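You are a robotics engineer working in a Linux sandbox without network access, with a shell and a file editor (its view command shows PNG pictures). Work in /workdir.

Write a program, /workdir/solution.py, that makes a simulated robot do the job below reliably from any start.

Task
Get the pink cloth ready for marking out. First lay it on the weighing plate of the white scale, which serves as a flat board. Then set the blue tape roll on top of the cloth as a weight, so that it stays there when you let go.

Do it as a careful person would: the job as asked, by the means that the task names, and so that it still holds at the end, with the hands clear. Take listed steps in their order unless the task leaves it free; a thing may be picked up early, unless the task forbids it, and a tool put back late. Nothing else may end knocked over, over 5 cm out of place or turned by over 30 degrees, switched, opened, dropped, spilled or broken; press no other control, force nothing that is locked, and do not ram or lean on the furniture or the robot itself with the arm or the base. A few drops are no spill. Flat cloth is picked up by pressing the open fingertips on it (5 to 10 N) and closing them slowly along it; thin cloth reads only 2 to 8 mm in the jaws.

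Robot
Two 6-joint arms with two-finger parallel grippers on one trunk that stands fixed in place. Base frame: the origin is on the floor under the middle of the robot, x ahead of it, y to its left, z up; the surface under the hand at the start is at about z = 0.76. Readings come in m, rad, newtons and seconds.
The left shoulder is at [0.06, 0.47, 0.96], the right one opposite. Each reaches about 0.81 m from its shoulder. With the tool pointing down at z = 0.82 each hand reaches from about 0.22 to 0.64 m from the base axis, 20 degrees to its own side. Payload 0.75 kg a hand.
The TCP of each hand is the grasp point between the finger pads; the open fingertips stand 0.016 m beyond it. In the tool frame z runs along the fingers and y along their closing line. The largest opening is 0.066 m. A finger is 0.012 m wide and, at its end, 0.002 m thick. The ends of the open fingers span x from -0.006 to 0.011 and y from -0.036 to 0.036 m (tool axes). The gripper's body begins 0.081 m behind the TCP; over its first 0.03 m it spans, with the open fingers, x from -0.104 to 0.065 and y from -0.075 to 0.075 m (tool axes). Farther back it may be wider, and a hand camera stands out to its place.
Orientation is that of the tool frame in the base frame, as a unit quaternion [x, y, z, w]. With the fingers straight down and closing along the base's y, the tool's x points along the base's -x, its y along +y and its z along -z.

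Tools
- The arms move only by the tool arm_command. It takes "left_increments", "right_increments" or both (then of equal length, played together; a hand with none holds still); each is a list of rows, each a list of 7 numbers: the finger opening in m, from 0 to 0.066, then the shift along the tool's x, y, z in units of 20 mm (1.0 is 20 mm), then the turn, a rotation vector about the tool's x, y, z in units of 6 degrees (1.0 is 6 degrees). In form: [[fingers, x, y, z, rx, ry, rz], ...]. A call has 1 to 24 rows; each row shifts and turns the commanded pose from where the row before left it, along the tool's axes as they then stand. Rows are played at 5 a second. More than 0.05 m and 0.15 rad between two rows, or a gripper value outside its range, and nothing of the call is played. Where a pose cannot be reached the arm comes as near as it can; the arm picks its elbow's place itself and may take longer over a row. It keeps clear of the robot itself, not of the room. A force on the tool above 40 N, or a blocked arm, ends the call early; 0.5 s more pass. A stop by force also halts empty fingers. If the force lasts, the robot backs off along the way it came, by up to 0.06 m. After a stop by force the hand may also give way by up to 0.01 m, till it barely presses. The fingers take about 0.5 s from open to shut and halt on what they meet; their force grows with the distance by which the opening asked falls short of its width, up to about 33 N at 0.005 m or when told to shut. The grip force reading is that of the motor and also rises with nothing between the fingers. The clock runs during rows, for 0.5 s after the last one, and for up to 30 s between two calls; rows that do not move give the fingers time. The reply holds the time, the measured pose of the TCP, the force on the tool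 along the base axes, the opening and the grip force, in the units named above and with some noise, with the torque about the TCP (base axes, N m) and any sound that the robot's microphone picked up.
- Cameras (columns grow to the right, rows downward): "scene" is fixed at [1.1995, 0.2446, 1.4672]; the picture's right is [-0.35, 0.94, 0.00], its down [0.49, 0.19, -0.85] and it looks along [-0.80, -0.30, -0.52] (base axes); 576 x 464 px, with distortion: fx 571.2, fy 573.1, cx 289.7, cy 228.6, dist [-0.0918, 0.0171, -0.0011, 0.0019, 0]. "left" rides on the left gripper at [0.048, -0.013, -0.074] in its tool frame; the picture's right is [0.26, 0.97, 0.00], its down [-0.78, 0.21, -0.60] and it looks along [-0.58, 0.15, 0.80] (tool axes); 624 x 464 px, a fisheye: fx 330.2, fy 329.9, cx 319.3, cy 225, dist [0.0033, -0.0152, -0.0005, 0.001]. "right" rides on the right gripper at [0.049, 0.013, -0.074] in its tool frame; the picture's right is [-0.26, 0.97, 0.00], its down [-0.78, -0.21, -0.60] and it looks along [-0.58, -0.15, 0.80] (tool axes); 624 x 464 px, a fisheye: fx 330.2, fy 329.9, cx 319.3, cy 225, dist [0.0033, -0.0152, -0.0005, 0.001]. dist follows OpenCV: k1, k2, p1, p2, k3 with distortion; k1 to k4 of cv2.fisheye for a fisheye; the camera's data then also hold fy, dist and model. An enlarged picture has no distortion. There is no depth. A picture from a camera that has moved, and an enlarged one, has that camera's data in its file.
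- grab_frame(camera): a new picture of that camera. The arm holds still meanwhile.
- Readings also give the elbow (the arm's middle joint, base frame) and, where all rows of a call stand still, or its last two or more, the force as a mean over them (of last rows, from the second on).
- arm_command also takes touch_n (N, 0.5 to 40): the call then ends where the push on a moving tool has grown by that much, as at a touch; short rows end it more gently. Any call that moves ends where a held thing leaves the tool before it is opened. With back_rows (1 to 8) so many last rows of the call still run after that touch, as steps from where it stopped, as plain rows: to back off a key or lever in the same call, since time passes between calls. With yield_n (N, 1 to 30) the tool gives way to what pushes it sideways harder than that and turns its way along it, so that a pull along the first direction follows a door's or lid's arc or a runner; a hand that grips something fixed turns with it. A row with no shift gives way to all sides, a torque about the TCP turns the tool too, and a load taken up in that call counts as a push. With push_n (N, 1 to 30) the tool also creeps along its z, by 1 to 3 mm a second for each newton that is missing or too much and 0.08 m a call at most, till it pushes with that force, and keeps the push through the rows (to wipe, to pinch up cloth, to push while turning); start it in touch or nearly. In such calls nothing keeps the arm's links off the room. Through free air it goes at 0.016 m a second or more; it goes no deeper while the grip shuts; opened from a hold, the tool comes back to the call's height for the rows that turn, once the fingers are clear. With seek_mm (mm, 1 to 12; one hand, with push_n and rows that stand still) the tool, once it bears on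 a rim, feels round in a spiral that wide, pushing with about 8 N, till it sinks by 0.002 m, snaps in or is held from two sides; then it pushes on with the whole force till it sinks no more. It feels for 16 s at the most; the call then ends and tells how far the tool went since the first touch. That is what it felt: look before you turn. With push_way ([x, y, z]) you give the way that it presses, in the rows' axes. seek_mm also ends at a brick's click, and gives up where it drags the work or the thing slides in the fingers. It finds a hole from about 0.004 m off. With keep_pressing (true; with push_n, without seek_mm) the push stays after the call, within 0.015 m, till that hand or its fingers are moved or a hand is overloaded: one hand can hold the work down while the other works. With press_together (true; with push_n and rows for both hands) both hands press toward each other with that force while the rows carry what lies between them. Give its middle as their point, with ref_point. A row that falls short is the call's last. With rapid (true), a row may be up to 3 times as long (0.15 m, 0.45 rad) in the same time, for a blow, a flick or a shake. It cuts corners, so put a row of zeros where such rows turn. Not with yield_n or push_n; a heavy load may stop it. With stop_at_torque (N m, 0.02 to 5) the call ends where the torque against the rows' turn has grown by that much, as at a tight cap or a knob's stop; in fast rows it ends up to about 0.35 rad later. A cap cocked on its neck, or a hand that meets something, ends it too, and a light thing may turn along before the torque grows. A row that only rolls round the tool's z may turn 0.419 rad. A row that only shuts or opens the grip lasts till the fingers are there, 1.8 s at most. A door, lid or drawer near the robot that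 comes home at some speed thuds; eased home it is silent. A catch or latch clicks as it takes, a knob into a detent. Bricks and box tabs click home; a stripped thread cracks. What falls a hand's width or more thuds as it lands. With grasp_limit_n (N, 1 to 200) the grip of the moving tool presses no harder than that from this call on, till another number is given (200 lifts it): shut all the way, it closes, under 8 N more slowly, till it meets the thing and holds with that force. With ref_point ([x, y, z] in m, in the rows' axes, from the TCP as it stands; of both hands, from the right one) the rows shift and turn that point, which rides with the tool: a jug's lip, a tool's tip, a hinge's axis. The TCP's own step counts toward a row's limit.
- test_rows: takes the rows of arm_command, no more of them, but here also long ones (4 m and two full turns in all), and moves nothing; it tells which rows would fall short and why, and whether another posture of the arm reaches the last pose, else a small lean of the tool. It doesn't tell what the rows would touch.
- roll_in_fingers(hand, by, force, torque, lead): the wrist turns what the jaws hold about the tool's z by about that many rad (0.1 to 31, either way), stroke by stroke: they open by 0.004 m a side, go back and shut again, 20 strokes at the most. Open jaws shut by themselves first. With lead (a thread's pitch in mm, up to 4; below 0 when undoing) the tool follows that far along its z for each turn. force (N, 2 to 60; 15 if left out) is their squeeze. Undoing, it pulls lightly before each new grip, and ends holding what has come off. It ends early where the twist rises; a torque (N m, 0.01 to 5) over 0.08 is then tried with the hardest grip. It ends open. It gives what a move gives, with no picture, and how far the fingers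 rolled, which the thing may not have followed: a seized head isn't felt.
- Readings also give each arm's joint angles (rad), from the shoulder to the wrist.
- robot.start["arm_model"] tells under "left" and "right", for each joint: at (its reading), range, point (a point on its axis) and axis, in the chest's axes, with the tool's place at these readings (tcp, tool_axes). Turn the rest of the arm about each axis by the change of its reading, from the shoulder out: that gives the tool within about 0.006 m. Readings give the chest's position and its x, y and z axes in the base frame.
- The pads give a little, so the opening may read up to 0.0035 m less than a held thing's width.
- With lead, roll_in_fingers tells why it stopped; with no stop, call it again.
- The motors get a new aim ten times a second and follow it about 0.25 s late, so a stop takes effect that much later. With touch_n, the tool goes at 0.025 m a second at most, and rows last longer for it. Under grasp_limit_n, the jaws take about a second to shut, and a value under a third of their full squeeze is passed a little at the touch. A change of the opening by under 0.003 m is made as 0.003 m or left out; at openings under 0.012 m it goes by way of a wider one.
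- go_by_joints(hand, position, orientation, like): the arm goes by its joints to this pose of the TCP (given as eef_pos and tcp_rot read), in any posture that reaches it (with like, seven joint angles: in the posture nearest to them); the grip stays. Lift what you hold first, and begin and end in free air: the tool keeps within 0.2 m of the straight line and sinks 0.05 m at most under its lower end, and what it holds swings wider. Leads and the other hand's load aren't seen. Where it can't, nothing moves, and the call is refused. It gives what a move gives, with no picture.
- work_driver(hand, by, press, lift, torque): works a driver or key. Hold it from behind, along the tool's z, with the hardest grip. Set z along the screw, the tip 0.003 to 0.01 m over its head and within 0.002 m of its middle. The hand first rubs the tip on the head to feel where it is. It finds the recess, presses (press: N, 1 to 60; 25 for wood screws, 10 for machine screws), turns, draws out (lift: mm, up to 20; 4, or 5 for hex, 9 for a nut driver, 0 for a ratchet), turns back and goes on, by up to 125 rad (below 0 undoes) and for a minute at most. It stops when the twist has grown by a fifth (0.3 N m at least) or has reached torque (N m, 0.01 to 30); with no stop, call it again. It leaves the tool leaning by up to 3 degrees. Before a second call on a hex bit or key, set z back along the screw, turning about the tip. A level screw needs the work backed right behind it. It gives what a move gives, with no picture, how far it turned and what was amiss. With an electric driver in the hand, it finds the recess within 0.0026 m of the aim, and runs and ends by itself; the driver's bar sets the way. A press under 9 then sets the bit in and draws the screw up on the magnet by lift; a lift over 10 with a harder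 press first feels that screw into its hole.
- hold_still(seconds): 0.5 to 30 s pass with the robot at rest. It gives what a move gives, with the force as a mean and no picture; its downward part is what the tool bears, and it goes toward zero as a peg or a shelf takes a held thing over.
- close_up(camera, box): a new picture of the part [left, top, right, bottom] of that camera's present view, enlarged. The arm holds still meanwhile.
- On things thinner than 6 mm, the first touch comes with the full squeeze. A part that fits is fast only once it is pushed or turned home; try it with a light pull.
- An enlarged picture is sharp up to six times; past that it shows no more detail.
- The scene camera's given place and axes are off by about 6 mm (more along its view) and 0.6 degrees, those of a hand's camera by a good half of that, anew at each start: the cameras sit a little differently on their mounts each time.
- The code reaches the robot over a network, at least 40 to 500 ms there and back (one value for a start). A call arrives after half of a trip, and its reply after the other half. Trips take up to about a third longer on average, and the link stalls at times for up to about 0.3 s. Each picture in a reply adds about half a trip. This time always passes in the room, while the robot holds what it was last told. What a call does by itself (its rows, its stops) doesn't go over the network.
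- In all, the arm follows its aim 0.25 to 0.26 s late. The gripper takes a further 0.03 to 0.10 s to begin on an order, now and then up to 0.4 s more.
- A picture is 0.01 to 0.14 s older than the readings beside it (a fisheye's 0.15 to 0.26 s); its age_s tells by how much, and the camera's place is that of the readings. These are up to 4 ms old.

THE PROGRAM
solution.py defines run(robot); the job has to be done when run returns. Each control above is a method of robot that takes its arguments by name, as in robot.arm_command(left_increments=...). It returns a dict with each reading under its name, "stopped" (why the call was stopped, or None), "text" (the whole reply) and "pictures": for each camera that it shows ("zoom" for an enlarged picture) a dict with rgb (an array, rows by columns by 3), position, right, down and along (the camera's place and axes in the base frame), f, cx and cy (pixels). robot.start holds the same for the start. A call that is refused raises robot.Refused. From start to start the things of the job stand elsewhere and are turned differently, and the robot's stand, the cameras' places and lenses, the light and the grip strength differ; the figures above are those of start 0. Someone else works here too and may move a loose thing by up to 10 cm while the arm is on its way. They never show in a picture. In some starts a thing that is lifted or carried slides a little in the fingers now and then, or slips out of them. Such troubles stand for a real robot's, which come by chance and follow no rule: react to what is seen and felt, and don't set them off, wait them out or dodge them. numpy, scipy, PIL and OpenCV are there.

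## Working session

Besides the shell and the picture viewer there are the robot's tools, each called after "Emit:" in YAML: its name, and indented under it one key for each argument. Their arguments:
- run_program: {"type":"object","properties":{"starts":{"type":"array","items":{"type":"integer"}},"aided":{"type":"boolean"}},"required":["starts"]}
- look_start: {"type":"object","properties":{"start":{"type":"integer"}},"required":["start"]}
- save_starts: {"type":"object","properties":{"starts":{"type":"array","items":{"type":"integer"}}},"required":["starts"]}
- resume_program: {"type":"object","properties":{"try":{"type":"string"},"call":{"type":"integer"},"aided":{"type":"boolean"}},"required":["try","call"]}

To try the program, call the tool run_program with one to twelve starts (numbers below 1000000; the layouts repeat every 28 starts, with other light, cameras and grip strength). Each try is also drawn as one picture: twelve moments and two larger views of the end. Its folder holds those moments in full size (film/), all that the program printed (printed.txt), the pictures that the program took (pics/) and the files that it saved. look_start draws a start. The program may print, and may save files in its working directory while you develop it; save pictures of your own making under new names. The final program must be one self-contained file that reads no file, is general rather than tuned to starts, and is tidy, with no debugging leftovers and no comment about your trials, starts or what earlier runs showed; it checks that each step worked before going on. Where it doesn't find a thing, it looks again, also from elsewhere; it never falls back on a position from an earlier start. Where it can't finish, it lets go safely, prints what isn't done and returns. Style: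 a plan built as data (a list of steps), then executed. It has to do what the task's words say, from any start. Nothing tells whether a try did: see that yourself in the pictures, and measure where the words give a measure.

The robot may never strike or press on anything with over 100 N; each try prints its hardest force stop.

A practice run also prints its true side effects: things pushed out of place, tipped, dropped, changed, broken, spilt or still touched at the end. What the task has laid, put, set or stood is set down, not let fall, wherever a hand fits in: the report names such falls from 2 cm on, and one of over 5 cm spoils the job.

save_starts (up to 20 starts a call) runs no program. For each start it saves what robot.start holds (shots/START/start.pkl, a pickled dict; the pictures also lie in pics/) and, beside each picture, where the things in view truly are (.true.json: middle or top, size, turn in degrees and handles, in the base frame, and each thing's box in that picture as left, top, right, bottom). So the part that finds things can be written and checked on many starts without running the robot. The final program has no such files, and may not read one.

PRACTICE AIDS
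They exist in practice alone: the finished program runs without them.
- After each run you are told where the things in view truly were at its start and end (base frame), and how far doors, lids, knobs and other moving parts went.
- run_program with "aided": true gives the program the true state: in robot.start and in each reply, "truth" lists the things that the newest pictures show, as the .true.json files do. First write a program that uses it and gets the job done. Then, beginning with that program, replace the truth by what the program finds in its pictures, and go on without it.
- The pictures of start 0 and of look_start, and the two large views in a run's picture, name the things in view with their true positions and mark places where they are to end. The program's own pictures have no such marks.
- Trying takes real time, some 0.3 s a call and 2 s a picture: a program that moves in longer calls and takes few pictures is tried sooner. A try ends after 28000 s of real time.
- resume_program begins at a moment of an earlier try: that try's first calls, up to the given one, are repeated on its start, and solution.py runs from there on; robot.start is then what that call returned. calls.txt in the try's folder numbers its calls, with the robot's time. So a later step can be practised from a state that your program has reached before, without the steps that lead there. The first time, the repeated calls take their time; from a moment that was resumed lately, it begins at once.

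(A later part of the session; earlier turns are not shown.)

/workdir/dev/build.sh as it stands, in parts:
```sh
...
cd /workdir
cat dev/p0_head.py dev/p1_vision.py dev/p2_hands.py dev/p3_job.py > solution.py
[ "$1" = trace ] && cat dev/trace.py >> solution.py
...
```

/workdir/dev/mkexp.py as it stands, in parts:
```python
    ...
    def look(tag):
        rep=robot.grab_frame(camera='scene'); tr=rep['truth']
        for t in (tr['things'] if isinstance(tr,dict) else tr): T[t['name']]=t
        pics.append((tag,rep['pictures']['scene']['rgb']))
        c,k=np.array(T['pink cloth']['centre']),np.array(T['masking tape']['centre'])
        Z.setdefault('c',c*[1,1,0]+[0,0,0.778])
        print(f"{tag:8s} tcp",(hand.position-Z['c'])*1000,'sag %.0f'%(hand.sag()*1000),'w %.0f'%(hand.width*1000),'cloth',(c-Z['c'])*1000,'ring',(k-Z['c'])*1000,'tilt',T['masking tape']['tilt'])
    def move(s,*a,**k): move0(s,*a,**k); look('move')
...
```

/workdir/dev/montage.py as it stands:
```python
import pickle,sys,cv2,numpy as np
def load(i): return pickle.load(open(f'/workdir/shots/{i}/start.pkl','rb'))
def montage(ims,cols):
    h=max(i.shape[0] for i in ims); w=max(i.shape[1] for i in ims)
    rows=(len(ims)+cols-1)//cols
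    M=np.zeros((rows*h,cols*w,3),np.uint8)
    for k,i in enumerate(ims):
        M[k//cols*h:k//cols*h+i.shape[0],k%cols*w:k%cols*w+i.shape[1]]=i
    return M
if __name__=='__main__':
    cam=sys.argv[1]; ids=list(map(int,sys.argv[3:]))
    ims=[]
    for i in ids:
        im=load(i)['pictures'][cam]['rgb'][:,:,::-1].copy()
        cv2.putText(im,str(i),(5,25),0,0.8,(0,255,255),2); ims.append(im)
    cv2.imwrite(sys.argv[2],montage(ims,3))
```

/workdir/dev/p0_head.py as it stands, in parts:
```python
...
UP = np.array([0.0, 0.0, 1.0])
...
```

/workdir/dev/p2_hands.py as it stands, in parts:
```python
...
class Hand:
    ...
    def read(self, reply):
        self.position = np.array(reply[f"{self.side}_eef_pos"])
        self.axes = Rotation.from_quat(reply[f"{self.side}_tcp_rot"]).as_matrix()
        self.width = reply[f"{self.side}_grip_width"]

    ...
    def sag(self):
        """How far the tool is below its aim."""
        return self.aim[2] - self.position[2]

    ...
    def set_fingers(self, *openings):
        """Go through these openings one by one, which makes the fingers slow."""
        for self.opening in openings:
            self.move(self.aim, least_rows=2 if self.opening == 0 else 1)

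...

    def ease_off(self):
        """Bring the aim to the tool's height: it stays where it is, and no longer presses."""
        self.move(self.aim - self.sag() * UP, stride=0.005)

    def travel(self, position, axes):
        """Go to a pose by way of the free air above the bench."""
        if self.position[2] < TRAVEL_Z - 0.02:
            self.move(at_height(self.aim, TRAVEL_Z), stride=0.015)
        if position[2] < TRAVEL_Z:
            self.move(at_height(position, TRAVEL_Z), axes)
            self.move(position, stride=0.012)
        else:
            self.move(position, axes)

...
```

Emit:
resume_program:
  try: "018_start206"
  call: 79
  aided: true

```text
start 206: the program ran to its end; ended at 131 s after 41 calls; force stops 0; side effects: none; picture: runs/019_start206/film.png
truly, at the start (base frame, m): pink cloth middle [0.431, -0.051, 0.778], its own corners [[0.426, -0.045, 0.761], [0.451, -0.069, 0.761], [0.444, -0.045, 0.761], [0.415, -0.038, 0.761]], 31% lying open; kitchen scale pan top [0.329, 0.14, 0.778], turned -90.0 degrees; masking tape middle [0.286, -0.103, 0.772], turned -23.0 degrees; kitchen scale middle [0.311, 0.14, 0.769], turned -90.0 degrees; kitchen scale tare button middle [0.225, 0.085, 0.779], slid to -0.0 (shut 0.0, open 0.002); fan shell middle [0.35, -0.364, 0.797], turned 31.0 degrees; fan shell middle [0.442, -0.348, 0.809], turned -67.0 degrees; fan shell middle [0.479, -0.353, 0.824], turned -71.0 degrees; foam tray middle [0.375, -0.375, 0.785], turned -88.0 degrees; socket lead middle [0.338, 0.556, 0.783], turned to -80.0 degrees (shut 0.0, open 105.0)
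truly, at the end (base frame, m): pink cloth middle [0.297, 0.133, 0.788], its own corners [[0.296, 0.136, 0.779], [0.371, 0.059, 0.78], [0.295, 0.13, 0.779], [0.272, 0.164, 0.779]], 43% lying open; kitchen scale pan top [0.329, 0.14, 0.778], turned -90.0 degrees; masking tape middle [0.318, 0.149, 0.794], turned -2.0 degrees; kitchen scale middle [0.311, 0.14, 0.769], turned -90.0 degrees; kitchen scale tare button middle [0.225, 0.085, 0.779], slid to -0.0 (shut 0.0, open 0.002); fan shell middle [0.35, -0.364, 0.797], turned 31.0 degrees; foam tray middle [0.375, -0.375, 0.785], turned -88.0 degrees; fan shell middle [0.442, -0.348, 0.809], turned -67.0 degrees; fan shell middle [0.479, -0.353, 0.824], turned -71.0 degrees; small button middle [0.275, -0.534, 0.787], turned 100.0 degrees; small button middle [0.295, -0.533, 0.782], turned 15.0 degrees; small button middle [0.277, -0.532, 0.783], turned 53.0 degrees; small button middle [0.253, -0.528, 0.785], turned -121.0 degrees; small button middle [0.292, -0.543, 0.789], turned -38.0 degrees; small button middle [0.262, -0.532, 0.784], turned -106.0 degrees; small button middle [0.285, -0.535, 0.781], turned -62.0 degrees
truly, parts that move: kitchen scale tare button slides from 0 (shut) to 2 (open) mm: -0 at the start, -0 to -0 on the way, -0 at the end; socket lead turns from 0 (shut) to 105 (open) degrees: -80 at the start, -80 to -80 on the way, -80 at the end; socket lead turns from 0 (shut) to 105 (open) degrees: -80 at the start, -80 to -80 on the way, -80 at the end; socket lead turns from 0 (shut) to 105 (open) degrees: -80 at the start, -80 to -80 on the way, -80 at the end
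start    tcp [34.4 25.9 84.8] sag 11 w 17 cloth [ 0.  0. 11.] ring [-4.  0. 72.] tilt 1
move     tcp [34.9 27.  75.8] sag -6 w 17 cloth [ 0.  0. 11.] ring [-3.  0. 63.] tilt 3
move     tcp [32.7 29.5 55.3] sag -5 w 17 cloth [-1.  1. 10.] ring [-5.  3. 42.] tilt 3
move     tcp [32.9 29.3 52. ] sag -6 w 17 cloth [-1.  1.  9.] ring [-5.  2. 39.] tilt 3
move     tcp [33.4 28.9 48.2] sag -6 w 17 cloth [-1.  0.  9.] ring [-5.  2. 35.] tilt 3
move     tcp [33.2 28.8 43.8] sag -5 w 17 cloth [0. 0. 7.] ring [-5.  2. 31.] tilt 3
move     tcp [33.4 29.  39.7] sag -5 w 17 cloth [0. 0. 6.] ring [-5.  2. 27.] tilt 3
move     tcp [33.7 28.7 36.3] sag -6 w 17 cloth [0. 0. 6.] ring [-5.  2. 23.] tilt 3
move     tcp [33.5 28.4 32.7] sag -6 w 17 cloth [1. 0. 4.] ring [-5.  1. 20.] tilt 3
move     tcp [34.4 27.6 30.6] sag -8 w 17 cloth [0. 0. 4.] ring [-4.  0. 18.] tilt 3
move     tcp [35.1 26.8 27.8] sag -9 w 17 cloth [-1.  1.  4.] ring [-3. -1. 16.] tilt 1
move     tcp [36.9 26.3 26.4] sag -12 w 17 cloth [-3.  1.  4.] ring [-1. -2. 15.] tilt 0
move     tcp [39.4 25.6 25.5] sag -15 w 17 cloth [-13.  -3.   4.] ring [ 2. -3. 14.] tilt 1
move     tcp [34.7 29.5 24.4] sag 1 w 17 cloth [-25. -13.   8.] ring [-3.  2. 14.] tilt 1
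move     tcp [34.9 30.3 24.2] sag 1 w 28 cloth [-24. -13.  10.] ring [-3.  3. 16.] tilt 4
move     tcp [34.8 29.4 24.6] sag 1 w 40 cloth [-24. -13.  10.] ring [-3.  3. 16.] tilt 4
move     tcp [30.1 32.3 31.7] sag 9 w 40 cloth [-24. -13.  10.] ring [-3.  3. 16.] tilt 4
move     tcp [27.7 33.  44.3] sag 11 w 40 cloth [-24. -13.  10.] ring [-3.  3. 16.] tilt 4
move     tcp [27.1 34.3 57.9] sag 13 w 40 cloth [-24. -13.  10.] ring [-3.  3. 16.] tilt 4
move     tcp [26.8 34.6 73.4] sag 12 w 40 cloth [-24. -13.  10.] ring [-3.  3. 16.] tilt 4
rest     tcp [26.8 34.6 73.4] sag 12 w 40 cloth [-24. -13.  10.] ring [-3.  3. 16.] tilt 4
```

```bash
cd /workdir && cat > dev/ev16.py <<'E'
import re,glob,sys,numpy as np
num=lambda s:np.array([float(x) for x in s.split()])
for d in sorted(sum([glob.glob(a) for a in sys.argv[1:]],[])):
    try: L=open(d+'/trace.txt').read().split('\n')
    except FileNotFoundError: continue
    seqs=[];cur=None
    for l in L:
        if l.startswith('GRIP'): g=num(re.search(r'\[(.*?)\]',l).group(1)); h=l.split()[1][0]
        m=re.match(r'\s+(\w+)\s+t=\S+ (\w) p=\[(.*?)\] lag=\[(.*?)\] F=\[(.*?)\] w=(\S+)',l)
        if m and m.group(1)=='grip_roll': zg=num(m.group(3))[2]
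        if m and m.group(1)=='set_down_roll':
            if cur is None: cur=[]; seqs.append((h,g,zg,cur))
            cur.append((num(m.group(3))[2],num(m.group(4))[2],float(m.group(6))))
        elif m: cur=None
    for h,g,zg,s in seqs:
        tz=0.778+0.011*np.sin(np.radians(g[0]))+0.016*np.cos(np.radians(g[0]))
        s=[x for x in s if x[2]<0.025]
        print(d[5:].replace('start',''),h,int(g[0]),'grip %.0f |'%((zg-tz+0.018)*1000),' '.join('%.0f:%.1f'%((z-tz)*1000,lag) for z,lag,w in s))
E
python3 dev/ev16.py 'runs/01[3458]_*'
```

```text
014_19 l 28 grip 5 | 52:1.4 44:9.3 40:9.0 36:9.1 32:9.1 28:9.1 24:9.2 20:9.0 16:9.0 12:9.5 8:9.3 6:11.8 6:15.2
014_20 r 32 grip 6 | 50:-0.9 41:3.7 37:4.0 34:4.6 27:2.1 26:4.8 22:5.2 19:5.6 16:6.6 15:10.4 15:14.0
014_20 l 0 grip 33 | 51:-0.3 45:8.6 40:8.2 37:8.3 33:8.8 29:8.4 25:8.8 21:8.3 17:8.9 15:10.4 13:12.5 12:15.4 12:19.4
014_21 l 12 grip 3 | 48:-2.9 44:4.6 40:4.8 36:5.2 32:5.5 27:4.5 24:5.5 22:6.8 21:9.9 19:12.1
014_21 l 0 grip 34 | 50:-0.8 41:4.2 37:4.4 33:4.6 29:4.1 25:4.0 21:4.7 18:4.9 16:7.4 15:9.9 14:13.0
014_22 l 14 grip 5 | 49:-2.0 44:5.7 39:4.6 35:4.7 30:4.4 26:4.4 22:3.9 19:4.8 14:4.2 11:4.9 8:6.0 7:9.2 4:9.6 3:13.4 3:17.0
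014_24 r 10 grip 4 | 53:1.6 41:6.3 37:6.2 32:5.7 28:6.0 23:4.4 19:4.4 15:4.9 13:6.8 12:9.7 12:13.4
014_25 r 16 grip 7 | 50:-1.3 41:4.2 37:3.3 33:3.3 29:3.7 24:3.0 22:4.5 18:4.4 15:5.3 12:7.2 12:11.0
014_26 l 4 grip 3 | 48:-2.7 45:5.8 42:7.7 38:7.3 34:7.0 30:7.5 26:7.3 22:7.2 18:7.2 14:6.9 10:7.3 7:8.3 5:10.6 5:13.8
014_31 l 12 grip 2 | 49:-1.7 45:7.1 41:6.8 37:6.9 33:7.1 29:7.0 25:6.8 21:7.5 17:7.4 13:7.1 9:7.3 6:7.9 4:10.7 4:13.8
014_31 l 0 grip 21 | 50:-0.8 44:7.0 40:7.2 36:7.4 32:7.0 28:7.0 24:7.2 20:7.2 15:6.7 12:7.5 8:7.6 4:7.6 2:9.7 2:13.5
014_34 l 22 grip 3 | 51:-0.3 43:7.0 39:6.3 35:6.5 30:5.9 26:5.3 23:6.4 19:6.5 16:7.6 11:7.2 8:8.0 5:9.1 4:11.5 2:13.4 1:16.7
014_42 l 24 grip 3 | 49:-2.3 44:5.2 40:5.2 35:4.5 31:4.8 27:5.0 23:4.3 19:4.4 15:5.1 12:5.2 9:6.3 8:9.6 7:12.7
014_45 l 30 grip 1 | 54:2.9 40:7.2 37:7.9 32:7.1 28:6.7 24:7.0 20:6.7 17:7.5 13:7.8 8:7.4 6:8.5 4:11.3 4:15.1
014_55 r 24 grip 7 | 47:-3.6 41:1.5 41:5.3 37:5.2 34:6.4 29:5.0 25:5.1 20:4.8 17:5.2 15:7.0 12:7.9 9:9.6 9:13.1
015_101 l 28 grip 4 | 54:2.6 42:8.1 38:8.1 34:8.1 30:8.2 26:8.1 22:8.4 17:7.6 14:8.7 10:8.6 7:9.5 6:12.7 6:16.6
015_105 l 12 grip 7 | 52:1.1 42:7.3 39:8.2 36:8.7 31:7.6 26:7.3 22:7.4 19:7.9 16:9.2 13:9.7 10:11.3 8:13.3 6:15.5 7:19.6
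015_109 r 18 grip 6 | 49:-1.7 43:4.9 39:5.0 33:3.6 30:4.8 27:4.9 23:5.5 19:5.5 16:6.3 12:6.7 12:10.0 12:13.9
015_110 l 2 grip 4 | 48:-2.6 43:4.7 39:4.9 36:5.1 31:4.4 28:5.4 24:5.9 20:5.3 16:5.6 12:5.5 9:6.3 7:8.2 6:11.0 5:14.7
015_111 r 26 grip 7 | 50:-1.0 39:2.4 36:3.1 30:1.1 27:2.2 24:2.9 20:3.3 17:4.0 12:3.4 9:4.0 8:6.6 7:10.3
015_114 l 18 grip 3 | 51:-0.0 42:6.3 38:6.3 34:6.1 30:5.8 26:6.5 22:5.7 18:5.7 14:6.1 11:6.6 8:7.6 7:11.2 4:12.1 4:15.7 3:19.2
015_115 l 12 grip 3 | 51:-0.3 43:6.4 39:6.5 35:7.1 32:7.4 27:7.1 25:8.2 20:7.9 17:8.4 12:7.8 9:8.9 6:10.0 5:12.6 4:15.6
015_117 l 20 grip 5 | 50:-0.7 43:6.1 38:5.4 34:5.4 30:5.3 27:5.8 23:6.0 22:9.2 20:10.9 16:11.2 14:12.9 12:15.1 10:17.7 9:20.2
015_118 l 24 grip 5 | 52:1.0 41:5.5 37:6.0 32:5.1 29:5.9 24:5.1 20:4.7 17:5.8 13:6.2 9:5.5 7:7.7 4:9.4 3:12.3 3:15.5
015_119 l 8 grip 2 | 49:-1.9 43:5.2 40:5.6 36:5.6 32:6.0 28:6.2 23:5.5 19:5.2 15:5.4 11:4.9 9:7.5 7:9.1 6:11.6 6:15.6
018_201 l 26 grip 6 | 55:4.5 36:4.5 32:4.2 28:4.4 23:4.0 20:4.1 16:4.7 12:4.9 11:8.0 9:9.4 6:10.3 5:14.0 6:18.2 6:-0.1
018_202 l 22 grip 5 | 58:6.7 36:6.5 31:6.1 28:7.0 24:6.6 20:6.7 16:6.4 12:6.9 9:7.6 7:9.5 4:10.5 2:13.2 2:16.8 2:0.0
018_204 r 14 grip 3 | 55:4.4 36:4.2 33:5.2 28:4.2 23:3.8 20:3.9 17:5.2 13:5.2 11:7.0 8:8.7 7:11.0 6:14.7 6:-0.2
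018_206 l 24 grip 6 | 56:4.7 37:5.4 33:5.7 29:5.7 25:5.5 21:5.5 17:5.5 13:6.0 11:8.0 9:9.8 7:11.6 6:15.1 5:-1.0
```

```bash
cd /workdir && python3 - <<'E'
p='dev/p2_hands.py'; s=open(p).read()
old=s[s.index("    def ease_off(self):"):s.index("    def travel(self")]
new='''    def set_down(self, lowest_z):
        """Sink till what the fingers hold just bears: the tool then stays a little farther behind
        its aim than in free air. Tells whether that happened before the TCP came to lowest_z."""
        sags = []
        while self.position[2] > lowest_z:
            self.move(self.aim - 0.003 * UP)
            if self.sag() < (np.median(sags) - 0.0025 if len(sags) > 2 else -0.014):
                self.ease_off()
                return True
            sags.append(self.sag())
        return False

'''+old
s=s.replace(old,new)
open(p,'w').write(s)
E
cat > dev/expB.txt <<'E'
    for a in d['aims'][1:3]: hand.move(np.array(a),stride=0.007)
    hand.set_down(0.76); hand.set_fingers(0.028,0.04)
    for _ in range(2): hand.move(hand.aim+0.03*UP,stride=0.01)
    robot.hold_still(seconds=3); look('rest')
E
python3 dev/mkexp.py dev/expB.txt
```

```text
(no output)
```

Emit:
resume_program:
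  try: "018_start206"
  call: 79
  aided: true

```text
start 206: the program ran to its end; ended at 130 s after 37 calls; force stops 0; side effects: none; picture: runs/020_start206/film.png
truly, at the start (base frame, m): pink cloth middle [0.431, -0.051, 0.778], its own corners [[0.426, -0.045, 0.761], [0.451, -0.069, 0.761], [0.444, -0.045, 0.761], [0.415, -0.038, 0.761]], 31% lying open; kitchen scale pan top [0.329, 0.14, 0.778], turned -90.0 degrees; masking tape middle [0.286, -0.103, 0.772], turned -23.0 degrees; kitchen scale middle [0.311, 0.14, 0.769], turned -90.0 degrees; kitchen scale tare button middle [0.225, 0.085, 0.779], slid to -0.0 (shut 0.0, open 0.002); fan shell middle [0.35, -0.364, 0.797], turned 31.0 degrees; fan shell middle [0.442, -0.348, 0.809], turned -67.0 degrees; fan shell middle [0.479, -0.353, 0.824], turned -71.0 degrees; foam tray middle [0.375, -0.375, 0.785], turned -88.0 degrees; socket lead middle [0.338, 0.556, 0.783], turned to -80.0 degrees (shut 0.0, open 105.0)
truly, at the end (base frame, m): pink cloth middle [0.319, 0.15, 0.782], its own corners [[0.313, 0.159, 0.781], [0.389, 0.06, 0.78], [0.313, 0.151, 0.779], [0.301, 0.184, 0.779]], 50% lying open; kitchen scale pan top [0.329, 0.14, 0.778], turned -90.0 degrees; masking tape middle [0.317, 0.148, 0.794], turned 0.0 degrees; kitchen scale middle [0.311, 0.14, 0.769], turned -90.0 degrees; kitchen scale tare button middle [0.225, 0.085, 0.779], slid to -0.0 (shut 0.0, open 0.002); fan shell middle [0.35, -0.364, 0.797], turned 31.0 degrees; foam tray middle [0.375, -0.375, 0.785], turned -88.0 degrees; fan shell middle [0.442, -0.348, 0.809], turned -67.0 degrees; fan shell middle [0.479, -0.353, 0.824], turned -71.0 degrees; small button middle [0.275, -0.534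, 0.787], turned 100.0 degrees; small button middle [0.295, -0.533, 0.782], turned 15.0 degrees; small button middle [0.277, -0.532, 0.783], turned 53.0 degrees; small button middle [0.253, -0.528, 0.785], turned -121.0 degrees; small button middle [0.292, -0.543, 0.789], turned -38.0 degrees; small button middle [0.262, -0.532, 0.784], turned -106.0 degrees; small button middle [0.285, -0.535, 0.781], turned -62.0 degrees
truly, parts that move: kitchen scale tare button slides from 0 (shut) to 2 (open) mm: -0 at the start, -0 to -0 on the way, -0 at the end; socket lead turns from 0 (shut) to 105 (open) degrees: -80 at the start, -80 to -80 on the way, -80 at the end
start    tcp [34.4 25.9 84.8] sag 11 w 17 cloth [ 0.  0. 11.] ring [-4.  0. 72.] tilt 1
move     tcp [34.9 27.1 75.9] sag -6 w 17 cloth [ 0.  0. 11.] ring [-3.  1. 63.] tilt 3
move     tcp [32.8 29.5 55.3] sag -5 w 17 cloth [-1.  1. 10.] ring [-5.  3. 42.] tilt 3
move     tcp [32.9 29.3 53. ] sag -6 w 17 cloth [-1.  1. 10.] ring [-5.  2. 40.] tilt 3
move     tcp [33.2 29.2 49.9] sag -5 w 17 cloth [-1.  1.  9.] ring [-5.  2. 37.] tilt 3
move     tcp [33.3 28.8 47.3] sag -6 w 17 cloth [-1.  0.  8.] ring [-5.  2. 34.] tilt 3
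move     tcp [33.4 29.  44. ] sag -6 w 17 cloth [0. 0. 7.] ring [-5.  2. 31.] tilt 3
move     tcp [33.4 29.1 40.6] sag -5 w 17 cloth [0. 0. 7.] ring [-5.  2. 28.] tilt 3
move     tcp [33.4 28.8 37.6] sag -5 w 17 cloth [0. 0. 6.] ring [-5.  2. 25.] tilt 3
move     tcp [33.2 28.4 35.1] sag -6 w 17 cloth [0. 0. 5.] ring [-5.  2. 22.] tilt 3
move     tcp [33.5 28.2 32. ] sag -6 w 17 cloth [1. 0. 4.] ring [-5.  1. 19.] tilt 3
move     tcp [34.5 27.9 30.4] sag -7 w 17 cloth [1. 0. 4.] ring [-4.  1. 18.] tilt 3
move     tcp [35.2 27.7 29.1] sag -9 w 17 cloth [0. 1. 4.] ring [-3.  0. 16.] tilt 2
move     tcp [33.5 29.9 27.2] sag 2 w 17 cloth [-3.  3.  4.] ring [-5.  2. 15.] tilt 0
move     tcp [33.  29.  27.5] sag 2 w 28 cloth [-2.  4.  4.] ring [-4.  2. 16.] tilt 1
move     tcp [33.  29.5 27.3] sag 2 w 40 cloth [-2.  4.  4.] ring [-4.  2. 16.] tilt 1
move     tcp [26.7 33.7 48.5] sag 11 w 40 cloth [-2.  4.  4.] ring [-4.  2. 16.] tilt 1
move     tcp [26.5 34.1 76.7] sag 12 w 40 cloth [-2.  4.  4.] ring [-4.  2. 16.] tilt 1
rest     tcp [26.5 34.1 76.7] sag 12 w 40 cloth [-2.  4.  4.] ring [-4.  2. 16.] tilt 1
```

Emit:
resume_program:
  try: "018_start201"
  call: 98
  aided: true

```text
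start 201: the program ran to its end; ended at 147 s after 37 calls; force stops 0; side effects: none; picture: runs/021_start201/film.png
truly, at the start (base frame, m): pink cloth middle [0.431, -0.001, 0.778], its own corners [[0.426, 0.005, 0.761], [0.451, -0.019, 0.761], [0.444, 0.005, 0.761], [0.415, 0.012, 0.761]], 31% lying open; kitchen scale pan top [0.345, 0.19, 0.778], turned -90.0 degrees; masking tape middle [0.257, -0.111, 0.772], turned -8.0 degrees; kitchen scale tare button middle [0.241, 0.135, 0.779], slid to -0.0 (shut 0.0, open 0.002); kitchen scale middle [0.327, 0.19, 0.769], turned -90.0 degrees; fan shell middle [0.442, -0.298, 0.809], turned -67.0 degrees; fan shell middle [0.479, -0.303, 0.824], turned -71.0 degrees; fan shell middle [0.35, -0.314, 0.797], turned 31.0 degrees; foam tray middle [0.375, -0.325, 0.785], turned -88.0 degrees
truly, at the end (base frame, m): pink cloth middle [0.328, 0.183, 0.784], its own corners [[0.331, 0.211, 0.78], [0.416, 0.137, 0.795], [0.291, 0.158, 0.78], [0.289, 0.221, 0.78]], 32% lying open; kitchen scale pan top [0.345, 0.19, 0.778], turned -90.0 degrees; masking tape middle [0.355, 0.199, 0.793], turned -1.0 degrees; kitchen scale middle [0.327, 0.19, 0.769], turned -90.0 degrees; kitchen scale tare button middle [0.241, 0.135, 0.779], slid to -0.0 (shut 0.0, open 0.002); fan shell middle [0.35, -0.314, 0.797], turned 31.0 degrees; foam tray middle [0.375, -0.325, 0.785], turned -88.0 degrees; small button middle [0.275, -0.484, 0.787], turned 100.0 degrees; small button middle [0.292, -0.493, 0.789], turned -38.0 degrees; small button middle [0.295, -0.483, 0.782], turned 15.0 degrees; fan shell middle [0.442, -0.298, 0.809], turned -67.0 degrees; small button middle [0.277, -0.482, 0.783], turned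 53.0 degrees; small button middle [0.253, -0.478, 0.785], turned -121.0 degrees; small button middle [0.262, -0.482, 0.784], turned -106.0 degrees; small button middle [0.285, -0.485, 0.781], turned -62.0 degrees; small button middle [0.267, -0.483, 0.782], turned 1.0 degrees
truly, parts that move: kitchen scale tare button slides from 0 (shut) to 2 (open) mm: -0 at the start, -0 to -0 on the way, -0 at the end; socket lead turns from 0 (shut) to 105 (open) degrees: -80 at the start, -80 to -80 on the way, -80 at the end; socket lead turns from 0 (shut) to 105 (open) degrees: -80 at the start, -80 to -80 on the way, -80 at the end
start    tcp [42.3 39.1 85.8] sag 7 w 15 cloth [ 0.  0. 11.] ring [ 7.  7. 73.] tilt 1
move     tcp [42.2 39.8 74.5] sag -4 w 15 cloth [ 0.  0. 11.] ring [ 8.  8. 61.] tilt 2
move     tcp [42.  40.3 55.7] sag -5 w 15 cloth [ 0.  0. 10.] ring [ 8.  9. 42.] tilt 2
move     tcp [42.2 40.1 52.2] sag -5 w 15 cloth [ 0.  0. 10.] ring [ 8.  9. 39.] tilt 2
move     tcp [42.  40.1 49.3] sag -5 w 15 cloth [0. 0. 9.] ring [ 8.  9. 36.] tilt 2
move     tcp [42.6 39.9 46.2] sag -5 w 15 cloth [0. 0. 9.] ring [ 8.  9. 33.] tilt 2
move     tcp [42.9 39.8 43.6] sag -5 w 15 cloth [0. 0. 8.] ring [ 8.  9. 30.] tilt 2
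move     tcp [42.6 39.7 40.8] sag -5 w 15 cloth [0. 1. 7.] ring [ 8.  9. 27.] tilt 2
move     tcp [42.3 39.7 37. ] sag -4 w 15 cloth [0. 1. 6.] ring [ 8.  9. 23.] tilt 2
move     tcp [42.7 39.6 35.2] sag -6 w 15 cloth [0. 1. 6.] ring [ 9.  9. 21.] tilt 2
move     tcp [42.9 39.7 32.4] sag -6 w 15 cloth [0. 1. 5.] ring [ 9.  9. 18.] tilt 2
move     tcp [43.7 39.1 30.6] sag -7 w 15 cloth [-1.  0.  5.] ring [10.  8. 17.] tilt 2
move     tcp [44.9 39.1 29.3] sag -9 w 15 cloth [-3. -1.  5.] ring [12.  8. 16.] tilt 1
move     tcp [42.6 41.5 28.1] sag 1 w 15 cloth [-15.  -5.   5.] ring [ 9. 10. 16.] tilt 0
move     tcp [40.7 41.6 27.5] sag 2 w 28 cloth [-18.  -7.   6.] ring [ 9.  9. 15.] tilt 3
move     tcp [41.  41.8 27.5] sag 2 w 40 cloth [-18.  -7.   6.] ring [ 9.  9. 15.] tilt 3
move     tcp [36.4 45.4 49.3] sag 10 w 40 cloth [-18.  -7.   6.] ring [ 9.  9. 15.] tilt 3
move     tcp [35.5 45.7 78.8] sag 11 w 40 cloth [-18.  -7.   6.] ring [ 9.  9. 15.] tilt 3
rest     tcp [35.5 45.7 78.8] sag 11 w 40 cloth [-18.  -7.   6.] ring [ 9.  9. 15.] tilt 3
```

Emit:
resume_program:
  try: "018_start202"
  call: 78
  aided: true

```text
start 202: the program ran to its end; ended at 128 s after 39 calls; force stops 0; side effects: none; picture: runs/022_start202/film.png
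truly, at the start (base frame, m): pink cloth middle [0.431, -0.051, 0.778], its own corners [[0.426, -0.045, 0.761], [0.451, -0.069, 0.761], [0.444, -0.045, 0.761], [0.415, -0.038, 0.761]], 31% lying open; kitchen scale pan top [0.342, 0.14, 0.778], turned -90.0 degrees; masking tape middle [0.277, -0.095, 0.772], turned 39.0 degrees; kitchen scale tare button middle [0.238, 0.085, 0.779], slid to -0.0 (shut 0.0, open 0.002); kitchen scale middle [0.324, 0.14, 0.769], turned -90.0 degrees; fan shell middle [0.35, -0.364, 0.797], turned 31.0 degrees; fan shell middle [0.442, -0.348, 0.809], turned -67.0 degrees; fan shell middle [0.479, -0.353, 0.824], turned -71.0 degrees; foam tray middle [0.375, -0.375, 0.785], turned -88.0 degrees
truly, at the end (base frame, m): pink cloth middle [0.334, 0.146, 0.782], its own corners [[0.327, 0.158, 0.78], [0.409, 0.061, 0.785], [0.322, 0.15, 0.779], [0.329, 0.167, 0.779]], 49% lying open; kitchen scale pan top [0.342, 0.14, 0.778], turned -90.0 degrees; masking tape middle [0.334, 0.142, 0.794], turned 66.0 degrees; kitchen scale middle [0.324, 0.14, 0.769], turned -90.0 degrees; kitchen scale tare button middle [0.238, 0.085, 0.779], slid to -0.0 (shut 0.0, open 0.002); fan shell middle [0.35, -0.364, 0.797], turned 31.0 degrees; foam tray middle [0.375, -0.375, 0.785], turned -88.0 degrees; fan shell middle [0.442, -0.348, 0.809], turned -67.0 degrees; fan shell middle [0.479, -0.353, 0.824], turned -71.0 degrees; small button middle [0.275, -0.534, 0.787], turned 100.0 degrees; small button middle [0.253, -0.528, 0.785], turned -121.0 degrees; small button middle [0.295, -0.533, 0.782], turned 15.0 degrees; small button middle [0.277, -0.532, 0.783], turned 53.0 degrees; small button middle [0.262, -0.532, 0.784], turned -106.0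 degrees; small button middle [0.292, -0.543, 0.789], turned -38.0 degrees; small button middle [0.285, -0.535, 0.781], turned -62.0 degrees
truly, parts that move: kitchen scale tare button slides from 0 (shut) to 2 (open) mm: -0 at the start, -0 to -0 on the way, -0 at the end; socket lead turns from 0 (shut) to 105 (open) degrees: -80 at the start, -80 to -80 on the way, -80 at the end; socket lead turns from 0 (shut) to 105 (open) degrees: -80 at the start, -80 to -80 on the way, -80 at the end
start    tcp [37.6 35.  84.6] sag 10 w 18 cloth [ 0.  0. 11.] ring [-3. -3. 76.] tilt 1
move     tcp [38.6 36.5 77.3] sag -7 w 18 cloth [ 0.  0. 11.] ring [-2. -2. 69.] tilt 3
move     tcp [38.1 39.2 55.2] sag -7 w 18 cloth [ 0.  0. 11.] ring [-3.  0. 47.] tilt 3
move     tcp [38.4 39.  51.5] sag -6 w 18 cloth [ 0. -1. 11.] ring [-3.  0. 43.] tilt 3
move     tcp [38.5 38.8 48.8] sag -7 w 18 cloth [ 1.  0. 10.] ring [-3.  0. 40.] tilt 3
move     tcp [38.8 38.7 45.8] sag -7 w 18 cloth [ 1.  0. 10.] ring [-3.  0. 37.] tilt 3
move     tcp [38.8 38.5 42.7] sag -6 w 18 cloth [ 1. -1.  9.] ring [-3. -1. 34.] tilt 3
move     tcp [39.3 38.3 39.4] sag -6 w 18 cloth [ 2. -1.  8.] ring [-3. -1. 31.] tilt 3
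move     tcp [39.2 39.1 37.2] sag -7 w 18 cloth [2. 0. 8.] ring [-2.  0. 29.] tilt 3
move     tcp [39.4 39.4 34.7] sag -7 w 18 cloth [2. 0. 7.] ring [-2.  0. 26.] tilt 3
move     tcp [39.2 39.7 30.5] sag -6 w 18 cloth [2. 0. 6.] ring [-3.  0. 22.] tilt 3
move     tcp [39.5 39.3 27.6] sag -6 w 18 cloth [2. 1. 5.] ring [-3.  0. 19.] tilt 3
move     tcp [40.  39.5 25.9] sag -8 w 18 cloth [1. 1. 5.] ring [-2.  0. 18.] tilt 3
move     tcp [40.9 38.6 25.7] sag -10 w 18 cloth [0. 2. 5.] ring [-1. -1. 18.] tilt 3
move     tcp [37.9 41.3 23.7] sag 2 w 18 cloth [-3.  5.  4.] ring [-4.  2. 16.] tilt 2
move     tcp [37.7 42.  23.6] sag 2 w 28 cloth [-3.  6.  4.] ring [-3.  2. 16.] tilt 1
move     tcp [37.3 40.9 23.7] sag 2 w 40 cloth [-3.  6.  4.] ring [-3.  2. 16.] tilt 1
move     tcp [32.9 45.2 44. ] sag 12 w 40 cloth [-3.  6.  4.] ring [-3.  2. 16.] tilt 1
move     tcp [32.8 45.8 73.7] sag 12 w 40 cloth [-3.  6.  4.] ring [-3.  2. 16.] tilt 1
rest     tcp [32.8 45.8 73.7] sag 12 w 40 cloth [-3.  6.  4.] ring [-3.  2. 16.] tilt 1
```

```bash
cd /workdir && cat > dev/expC.txt <<'E'
    for a in d['aims'][1:3]: hand.move(np.array(a),stride=0.007)
    hand.ease_off=lambda:None
    hand.set_down(0.76); hand.set_fingers(0.028,0.04)
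    for _ in range(2): hand.move(hand.aim+0.03*UP,stride=0.01)
    robot.hold_still(seconds=3); look('rest')
E
python3 dev/mkexp.py dev/expC.txt
```

```text
(no output)
```

Emit:
resume_program:
  try: "018_start201"
  call: 98
  aided: true

```text
start 201: the program ran to its end; ended at 146 s after 35 calls; force stops 0; side effects: none; picture: runs/023_start201/film.png
truly, at the start (base frame, m): pink cloth middle [0.431, -0.001, 0.778], its own corners [[0.426, 0.005, 0.761], [0.451, -0.019, 0.761], [0.444, 0.005, 0.761], [0.415, 0.012, 0.761]], 31% lying open; kitchen scale pan top [0.345, 0.19, 0.778], turned -90.0 degrees; masking tape middle [0.257, -0.111, 0.772], turned -8.0 degrees; kitchen scale tare button middle [0.241, 0.135, 0.779], slid to -0.0 (shut 0.0, open 0.002); kitchen scale middle [0.327, 0.19, 0.769], turned -90.0 degrees; fan shell middle [0.442, -0.298, 0.809], turned -67.0 degrees; fan shell middle [0.479, -0.303, 0.824], turned -71.0 degrees; fan shell middle [0.35, -0.314, 0.797], turned 31.0 degrees; foam tray middle [0.375, -0.325, 0.785], turned -88.0 degrees
truly, at the end (base frame, m): pink cloth middle [0.341, 0.188, 0.783], its own corners [[0.345, 0.213, 0.78], [0.427, 0.141, 0.794], [0.303, 0.164, 0.779], [0.302, 0.226, 0.779]], 32% lying open; kitchen scale pan top [0.345, 0.19, 0.778], turned -90.0 degrees; masking tape middle [0.359, 0.197, 0.794], turned 0.0 degrees; kitchen scale middle [0.327, 0.19, 0.769], turned -90.0 degrees; kitchen scale tare button middle [0.241, 0.135, 0.779], slid to -0.0 (shut 0.0, open 0.002); fan shell middle [0.35, -0.314, 0.797], turned 31.0 degrees; foam tray middle [0.375, -0.325, 0.785], turned -88.0 degrees; small button middle [0.275, -0.484, 0.787], turned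 100.0 degrees; small button middle [0.292, -0.493, 0.789], turned -38.0 degrees; small button middle [0.295, -0.483, 0.782], turned 15.0 degrees; fan shell middle [0.442, -0.298, 0.809], turned -67.0 degrees; small button middle [0.277, -0.482, 0.783], turned 53.0 degrees; small button middle [0.253, -0.478, 0.785], turned -121.0 degrees; small button middle [0.262, -0.482, 0.784], turned -106.0 degrees; small button middle [0.285, -0.485, 0.781], turned -62.0 degrees; small button middle [0.267, -0.483, 0.782], turned 1.0 degrees
truly, parts that move: kitchen scale tare button slides from 0 (shut) to 2 (open) mm: -0 at the start, -0 to -0 on the way, -0 at the end
start    tcp [42.3 39.1 85.8] sag 7 w 15 cloth [ 0.  0. 11.] ring [ 7.  7. 73.] tilt 1
move     tcp [41.8 40.1 75.4] sag -5 w 15 cloth [ 0.  0. 11.] ring [ 7.  8. 61.] tilt 2
move     tcp [42.  40.2 55.3] sag -5 w 15 cloth [ 0.  0. 10.] ring [ 8.  9. 42.] tilt 2
move     tcp [42.3 40.1 52.2] sag -5 w 15 cloth [ 0.  0. 10.] ring [ 8.  9. 39.] tilt 2
move     tcp [42.1 40.1 49.3] sag -5 w 15 cloth [0. 0. 9.] ring [ 8.  9. 36.] tilt 2
move     tcp [42.7 39.8 46.2] sag -5 w 15 cloth [0. 0. 9.] ring [ 8.  9. 33.] tilt 2
move     tcp [42.9 39.8 43.6] sag -5 w 15 cloth [0. 0. 8.] ring [ 8.  9. 30.] tilt 2
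move     tcp [42.6 39.7 40.8] sag -5 w 15 cloth [0. 1. 7.] ring [ 8.  9. 27.] tilt 2
move     tcp [42.1 39.9 37.3] sag -5 w 15 cloth [0. 1. 6.] ring [ 8.  9. 24.] tilt 2
move     tcp [42.6 39.5 34.6] sag -5 w 15 cloth [0. 1. 6.] ring [ 9.  9. 21.] tilt 2
move     tcp [43.2 39.3 32. ] sag -5 w 15 cloth [0. 1. 5.] ring [ 9.  9. 18.] tilt 2
move     tcp [44.2 38.6 30.9] sag -7 w 15 cloth [-1.  0.  5.] ring [11.  8. 17.] tilt 2
move     tcp [45.3 38.3 29.7] sag -9 w 15 cloth [-4. -1.  5.] ring [12.  7. 17.] tilt 2
move     tcp [43.6 39.7 25.5] sag -5 w 28 cloth [-5. -2.  5.] ring [13.  7. 16.] tilt 3
move     tcp [42.6 40.5 24.6] sag -4 w 40 cloth [-5. -2.  5.] ring [13.  7. 16.] tilt 3
move     tcp [35.9 45.  40.5] sag 10 w 40 cloth [-5. -2.  5.] ring [13.  7. 16.] tilt 3
move     tcp [36.  45.1 70.6] sag 10 w 40 cloth [-5. -2.  5.] ring [13.  7. 16.] tilt 3
rest     tcp [36.  45.1 70.6] sag 10 w 40 cloth [-5. -2.  5.] ring [13.  7. 16.] tilt 3
```

Emit:
resume_program:
  try: "018_start206"
  call: 79
  aided: true

```text
start 206: the program ran to its end; ended at 129 s after 35 calls; force stops 0; side effects: none; picture: runs/024_start206/film.png
truly, at the start (base frame, m): pink cloth middle [0.431, -0.051, 0.778], its own corners [[0.426, -0.045, 0.761], [0.451, -0.069, 0.761], [0.444, -0.045, 0.761], [0.415, -0.038, 0.761]], 31% lying open; kitchen scale pan top [0.329, 0.14, 0.778], turned -90.0 degrees; masking tape middle [0.286, -0.103, 0.772], turned -23.0 degrees; kitchen scale middle [0.311, 0.14, 0.769], turned -90.0 degrees; kitchen scale tare button middle [0.225, 0.085, 0.779], slid to -0.0 (shut 0.0, open 0.002); fan shell middle [0.35, -0.364, 0.797], turned 31.0 degrees; fan shell middle [0.442, -0.348, 0.809], turned -67.0 degrees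; fan shell middle [0.479, -0.353, 0.824], turned -71.0 degrees; foam tray middle [0.375, -0.375, 0.785], turned -88.0 degrees; socket lead middle [0.338, 0.556, 0.783], turned to -80.0 degrees (shut 0.0, open 105.0)
truly, at the end (base frame, m): pink cloth middle [0.319, 0.149, 0.782], its own corners [[0.314, 0.158, 0.78], [0.389, 0.058, 0.78], [0.313, 0.15, 0.779], [0.299, 0.183, 0.779]], 51% lying open; kitchen scale pan top [0.329, 0.14, 0.778], turned -90.0 degrees; masking tape middle [0.32, 0.147, 0.794], turned 0.0 degrees; kitchen scale middle [0.311, 0.14, 0.769], turned -90.0 degrees; kitchen scale tare button middle [0.225, 0.085, 0.779], slid to -0.0 (shut 0.0, open 0.002); fan shell middle [0.35, -0.364, 0.797], turned 31.0 degrees; foam tray middle [0.375, -0.375, 0.785], turned -88.0 degrees; fan shell middle [0.442, -0.348, 0.809], turned -67.0 degrees; fan shell middle [0.479, -0.353, 0.824], turned -71.0 degrees; small button middle [0.275, -0.534, 0.787], turned 100.0 degrees; small button middle [0.295, -0.533, 0.782], turned 15.0 degrees; small button middle [0.277, -0.532, 0.783], turned 53.0 degrees; small button middle [0.253, -0.528, 0.785], turned -121.0 degrees; small button middle [0.292, -0.543, 0.789], turned -38.0 degrees; small button middle [0.262, -0.532, 0.784], turned -106.0 degrees; small button middle [0.285, -0.535, 0.781], turned -62.0 degrees
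truly, parts that move: kitchen scale tare button slides from 0 (shut) to 2 (open) mm: -0 at the start, -0 to -0 on the way, -0 at the end; socket lead turns from 0 (shut) to 105 (open) degrees: -80 at the start, -80 to -80 on the way, -80 at the end
start    tcp [34.4 25.9 84.8] sag 11 w 17 cloth [ 0.  0. 11.] ring [-4.  0. 72.] tilt 1
move     tcp [34.9 27.1 75.9] sag -6 w 17 cloth [ 0.  0. 11.] ring [-3.  1. 63.] tilt 3
move     tcp [32.8 29.5 55.3] sag -5 w 17 cloth [-1.  1. 10.] ring [-5.  3. 42.] tilt 3
move     tcp [32.9 29.3 53. ] sag -6 w 17 cloth [-1.  1. 10.] ring [-5.  2. 40.] tilt 3
move     tcp [33.3 29.1 49.9] sag -5 w 17 cloth [-1.  0.  9.] ring [-5.  2. 37.] tilt 3
move     tcp [33.2 28.7 47.2] sag -6 w 17 cloth [-1.  0.  8.] ring [-5.  2. 34.] tilt 3
move     tcp [33.4 29.3 44.2] sag -6 w 17 cloth [0. 0. 7.] ring [-5.  2. 31.] tilt 3
move     tcp [33.3 29.1 40.8] sag -5 w 17 cloth [0. 0. 7.] ring [-5.  2. 28.] tilt 3
move     tcp [33.2 28.9 37.5] sag -5 w 17 cloth [0. 0. 6.] ring [-5.  2. 25.] tilt 3
move     tcp [33.3 28.6 34.5] sag -5 w 17 cloth [0. 0. 5.] ring [-5.  2. 22.] tilt 3
move     tcp [33.7 28.3 31.7] sag -5 w 17 cloth [1. 0. 4.] ring [-5.  2. 19.] tilt 3
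move     tcp [34.8 28.4 30.7] sag -7 w 17 cloth [1. 0. 4.] ring [-4.  1. 18.] tilt 3
move     tcp [35.1 28.  29. ] sag -9 w 17 cloth [0. 1. 4.] ring [-3.  0. 16.] tilt 2
move     tcp [34.8 27.3 29.1] sag -9 w 28 cloth [-2.  3.  4.] ring [-1.  1. 16.] tilt 1
move     tcp [34.7 27.7 28.8] sag -8 w 40 cloth [-2.  3.  4.] ring [-1.  1. 16.] tilt 1
move     tcp [28.2 33.4 38.2] sag 12 w 40 cloth [-2.  3.  4.] ring [-1.  1. 16.] tilt 1
move     tcp [27.2 34.7 69.8] sag 11 w 40 cloth [-2.  3.  4.] ring [-1.  1. 16.] tilt 1
rest     tcp [27.2 34.7 69.8] sag 11 w 40 cloth [-2.  3.  4.] ring [-1.  1. 16.] tilt 1
```

```bash
cd /workdir && ls runs/017_start202/pics | grep png | tr '\n' ' '; ls runs/017_start204/pics | grep png | tr '\n' ' '; python3 - <<'E'
import cv2,glob,sys
sys.path.insert(0,'dev')
from montage import montage
ims=[]
for r in ('017_start202','017_start204'):
    fs=sorted(glob.glob(f'runs/{r}/pics/*.png'))[7:12]
    for f in fs:
        im=cv2.resize(cv2.imread(f),(390,300),interpolation=cv2.INTER_AREA); cv2.putText(im,f[5:].replace('pics/',''),(5,18),0,0.5,(0,255,255),1); ims.append(im)
cv2.imwrite('viz/a.png',montage(ims,5))
E
```

```text
000_left.png 000_right.png 000_scene.png 003_scene.png 006_left.png 011_left.png 044_scene.png 058_scene.png 061_left.png 066_left.png 092_scene.png 113_scene.png 116_left.png 121_left.png 141_scene.png 162_scene.png 165_left.png 000_left.png 000_right.png 000_scene.png 003_scene.png 007_left.png 013_right.png 047_scene.png 059_scene.png 062_left.png 069_right.png 097_scene.png 119_scene.png 122_left.png 127_left.png 145_scene.png 165_scene.png 168_left.png 
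```

View /workdir/viz/a.png

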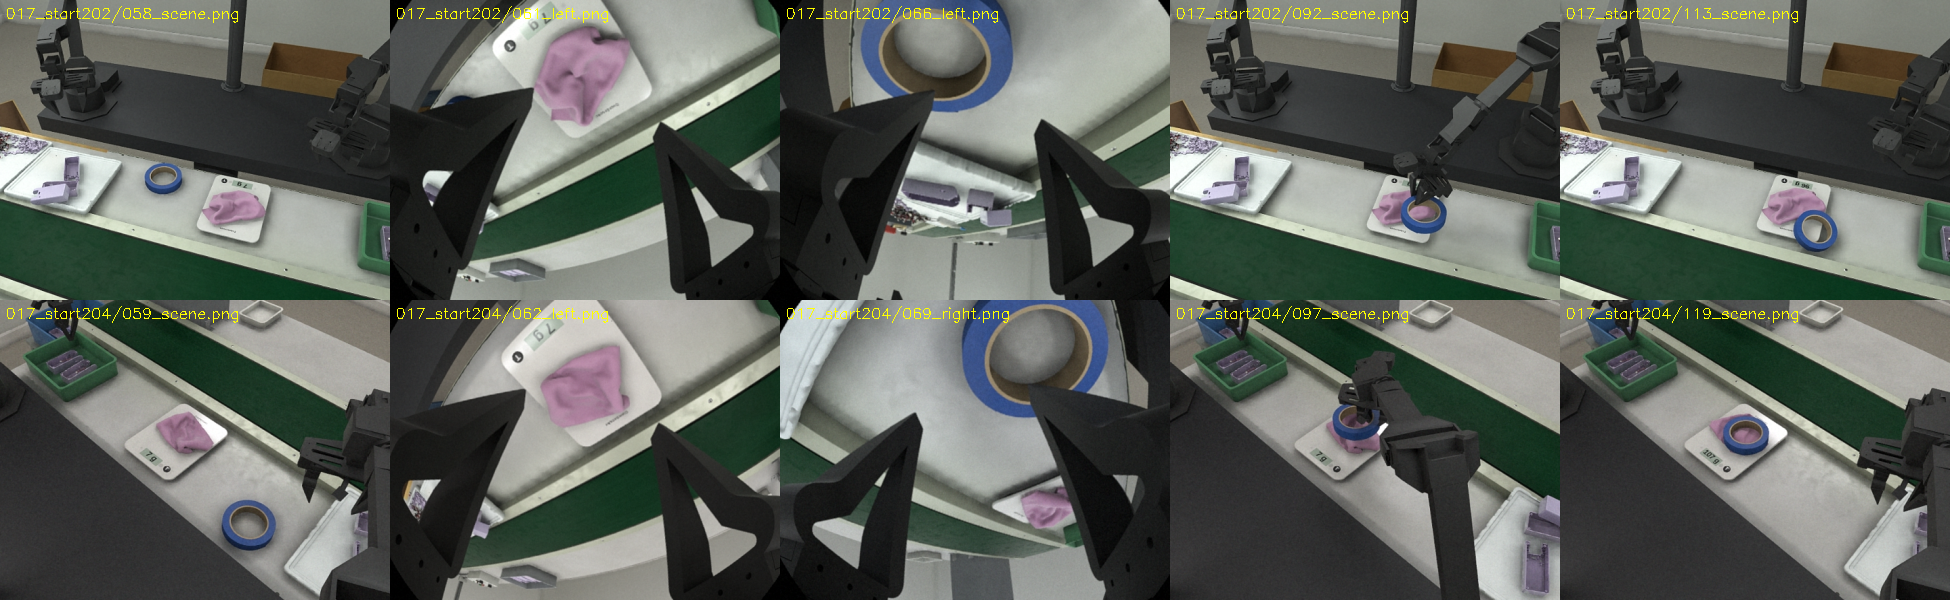

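```bash
cd /workdir && for r in 203 209 211; do echo $r; sed -n 10,50p runs/017_start$r/calls.txt | awk '{printf "%s:%s:%s ", $1,$2,substr($4,1,4)}'; echo; ls runs/017_start$r/pics | grep png | tr '\n' ' '; echo; done; python3 - <<'E'
import cv2,glob,sys
sys.path.insert(0,'dev')
from montage import montage
ims=[]
for r in ('017_start203','017_start209','017_start211'):
    fs=sorted(glob.glob(f'runs/{r}/pics/*.png'))[5:9]
    fs=fs[:1]+sorted(glob.glob(f'runs/{r}/film/*.png'))[2:4]+[f for f in fs[1:]][:2]
    for f in fs:
        im=cv2.resize(cv2.imread(f),(390,300),interpolation=cv2.INTER_AREA); cv2.putText(im,f[5:].replace('pics/',''),(5,18),0,0.5,(0,255,255),1); ims.append(im)
cv2.imwrite('viz/a.png',montage(ims,5))
E
```

```text
203
10:16.4:grab 11:18.7:arm_ 12:20.2:arm_ 13:22.1:arm_ 14:23.0:arm_ 15:24.0:arm_ 16:25.0:arm_ 17:26.0:arm_ 18:27.0:arm_ 19:27.9:arm_ 20:29.9:arm_ 21:31.6:arm_ 22:33.0:arm_ 23:39.0:arm_ 24:41.2:arm_ 25:43.6:arm_ 26:45.0:arm_ 27:46.4:arm_ 28:47.8:arm_ 29:49.2:arm_ 30:50.7:arm_ 31:52.0:arm_ 32:53.5:arm_ 33:54.9:arm_ 34:57.1:arm_ 35:58.7:arm_ 36:60.4:arm_ 37:63.5:arm_ 38:64.8:arm_ 39:68.1:arm_ 40:68.4:grab 41:71.2:arm_ 42:72.5:hold 43:72.7:grab 44:76.3:arm_ 45:77.9:arm_ 46:79.1:hold 47:79.4:grab 48:81.7:arm_ 49:83.3:arm_ 50:85.1:arm_ 
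000_left.png 000_right.png 000_scene.png 003_scene.png 006_left.png 012_left.png 050_scene.png 053_left.png 058_left.png 090_scene.png 102_scene.png 105_left.png 110_left.png 116_left.png 142_scene.png 165_scene.png 168_left.png 
209
10:19.3:hold 11:19.6:grab 12:22.1:arm_ 13:23.7:arm_ 14:25.4:arm_ 15:26.3:arm_ 16:27.3:arm_ 17:28.2:arm_ 18:29.1:arm_ 19:30.0:arm_ 20:30.9:arm_ 21:31.9:arm_ 22:33.7:arm_ 23:35.6:arm_ 24:37.5:arm_ 25:43.4:arm_ 26:45.7:arm_ 27:48.0:arm_ 28:49.3:arm_ 29:50.7:arm_ 30:52.0:arm_ 31:53.3:arm_ 32:54.8:arm_ 33:55.8:arm_ 34:56.9:arm_ 35:58.2:arm_ 36:59.8:arm_ 37:60.7:arm_ 38:61.6:arm_ 39:62.5:arm_ 40:63.4:arm_ 41:65.3:arm_ 42:66.4:arm_ 43:67.9:arm_ 44:69.7:arm_ 45:71.0:arm_ 46:74.8:arm_ 47:75.0:grab 48:78.1:arm_ 49:79.3:hold 50:79.5:grab 
000_left.png 000_right.png 000_scene.png 004_scene.png 008_left.png 014_right.png 059_scene.png 062_left.png 067_left.png 103_scene.png 115_scene.png 118_left.png 123_left.png 151_scene.png 172_scene.png 175_left.png 
211
10:15.4:grab 11:17.7:arm_ 12:19.1:arm_ 13:20.8:arm_ 14:21.6:arm_ 15:22.4:arm_ 16:23.2:arm_ 17:24.1:arm_ 18:24.9:arm_ 19:26.3:arm_ 20:27.7:arm_ 21:33.4:arm_ 22:39.2:arm_ 23:41.2:arm_ 24:43.4:arm_ 25:44.7:arm_ 26:45.9:arm_ 27:47.1:arm_ 28:48.3:arm_ 29:49.5:arm_ 30:50.8:arm_ 31:52.0:arm_ 32:53.2:arm_ 33:55.0:arm_ 34:56.0:arm_ 35:57.1:arm_ 36:59.7:arm_ 37:60.7:arm_ 38:64.0:arm_ 39:64.1:grab 40:66.7:arm_ 41:67.8:hold 42:67.9:grab 43:70.9:arm_ 44:72.3:arm_ 45:73.4:hold 46:73.5:grab 47:75.6:arm_ 48:77.0:arm_ 49:78.6:arm_ 50:79.4:arm_ 
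000_left.png 000_right.png 000_scene.png 003_scene.png 006_left.png 011_left.png 048_scene.png 051_left.png 056_left.png 086_scene.png 098_scene.png 101_left.png 106_left.png 131_scene.png 153_scene.png 156_left.png 
```

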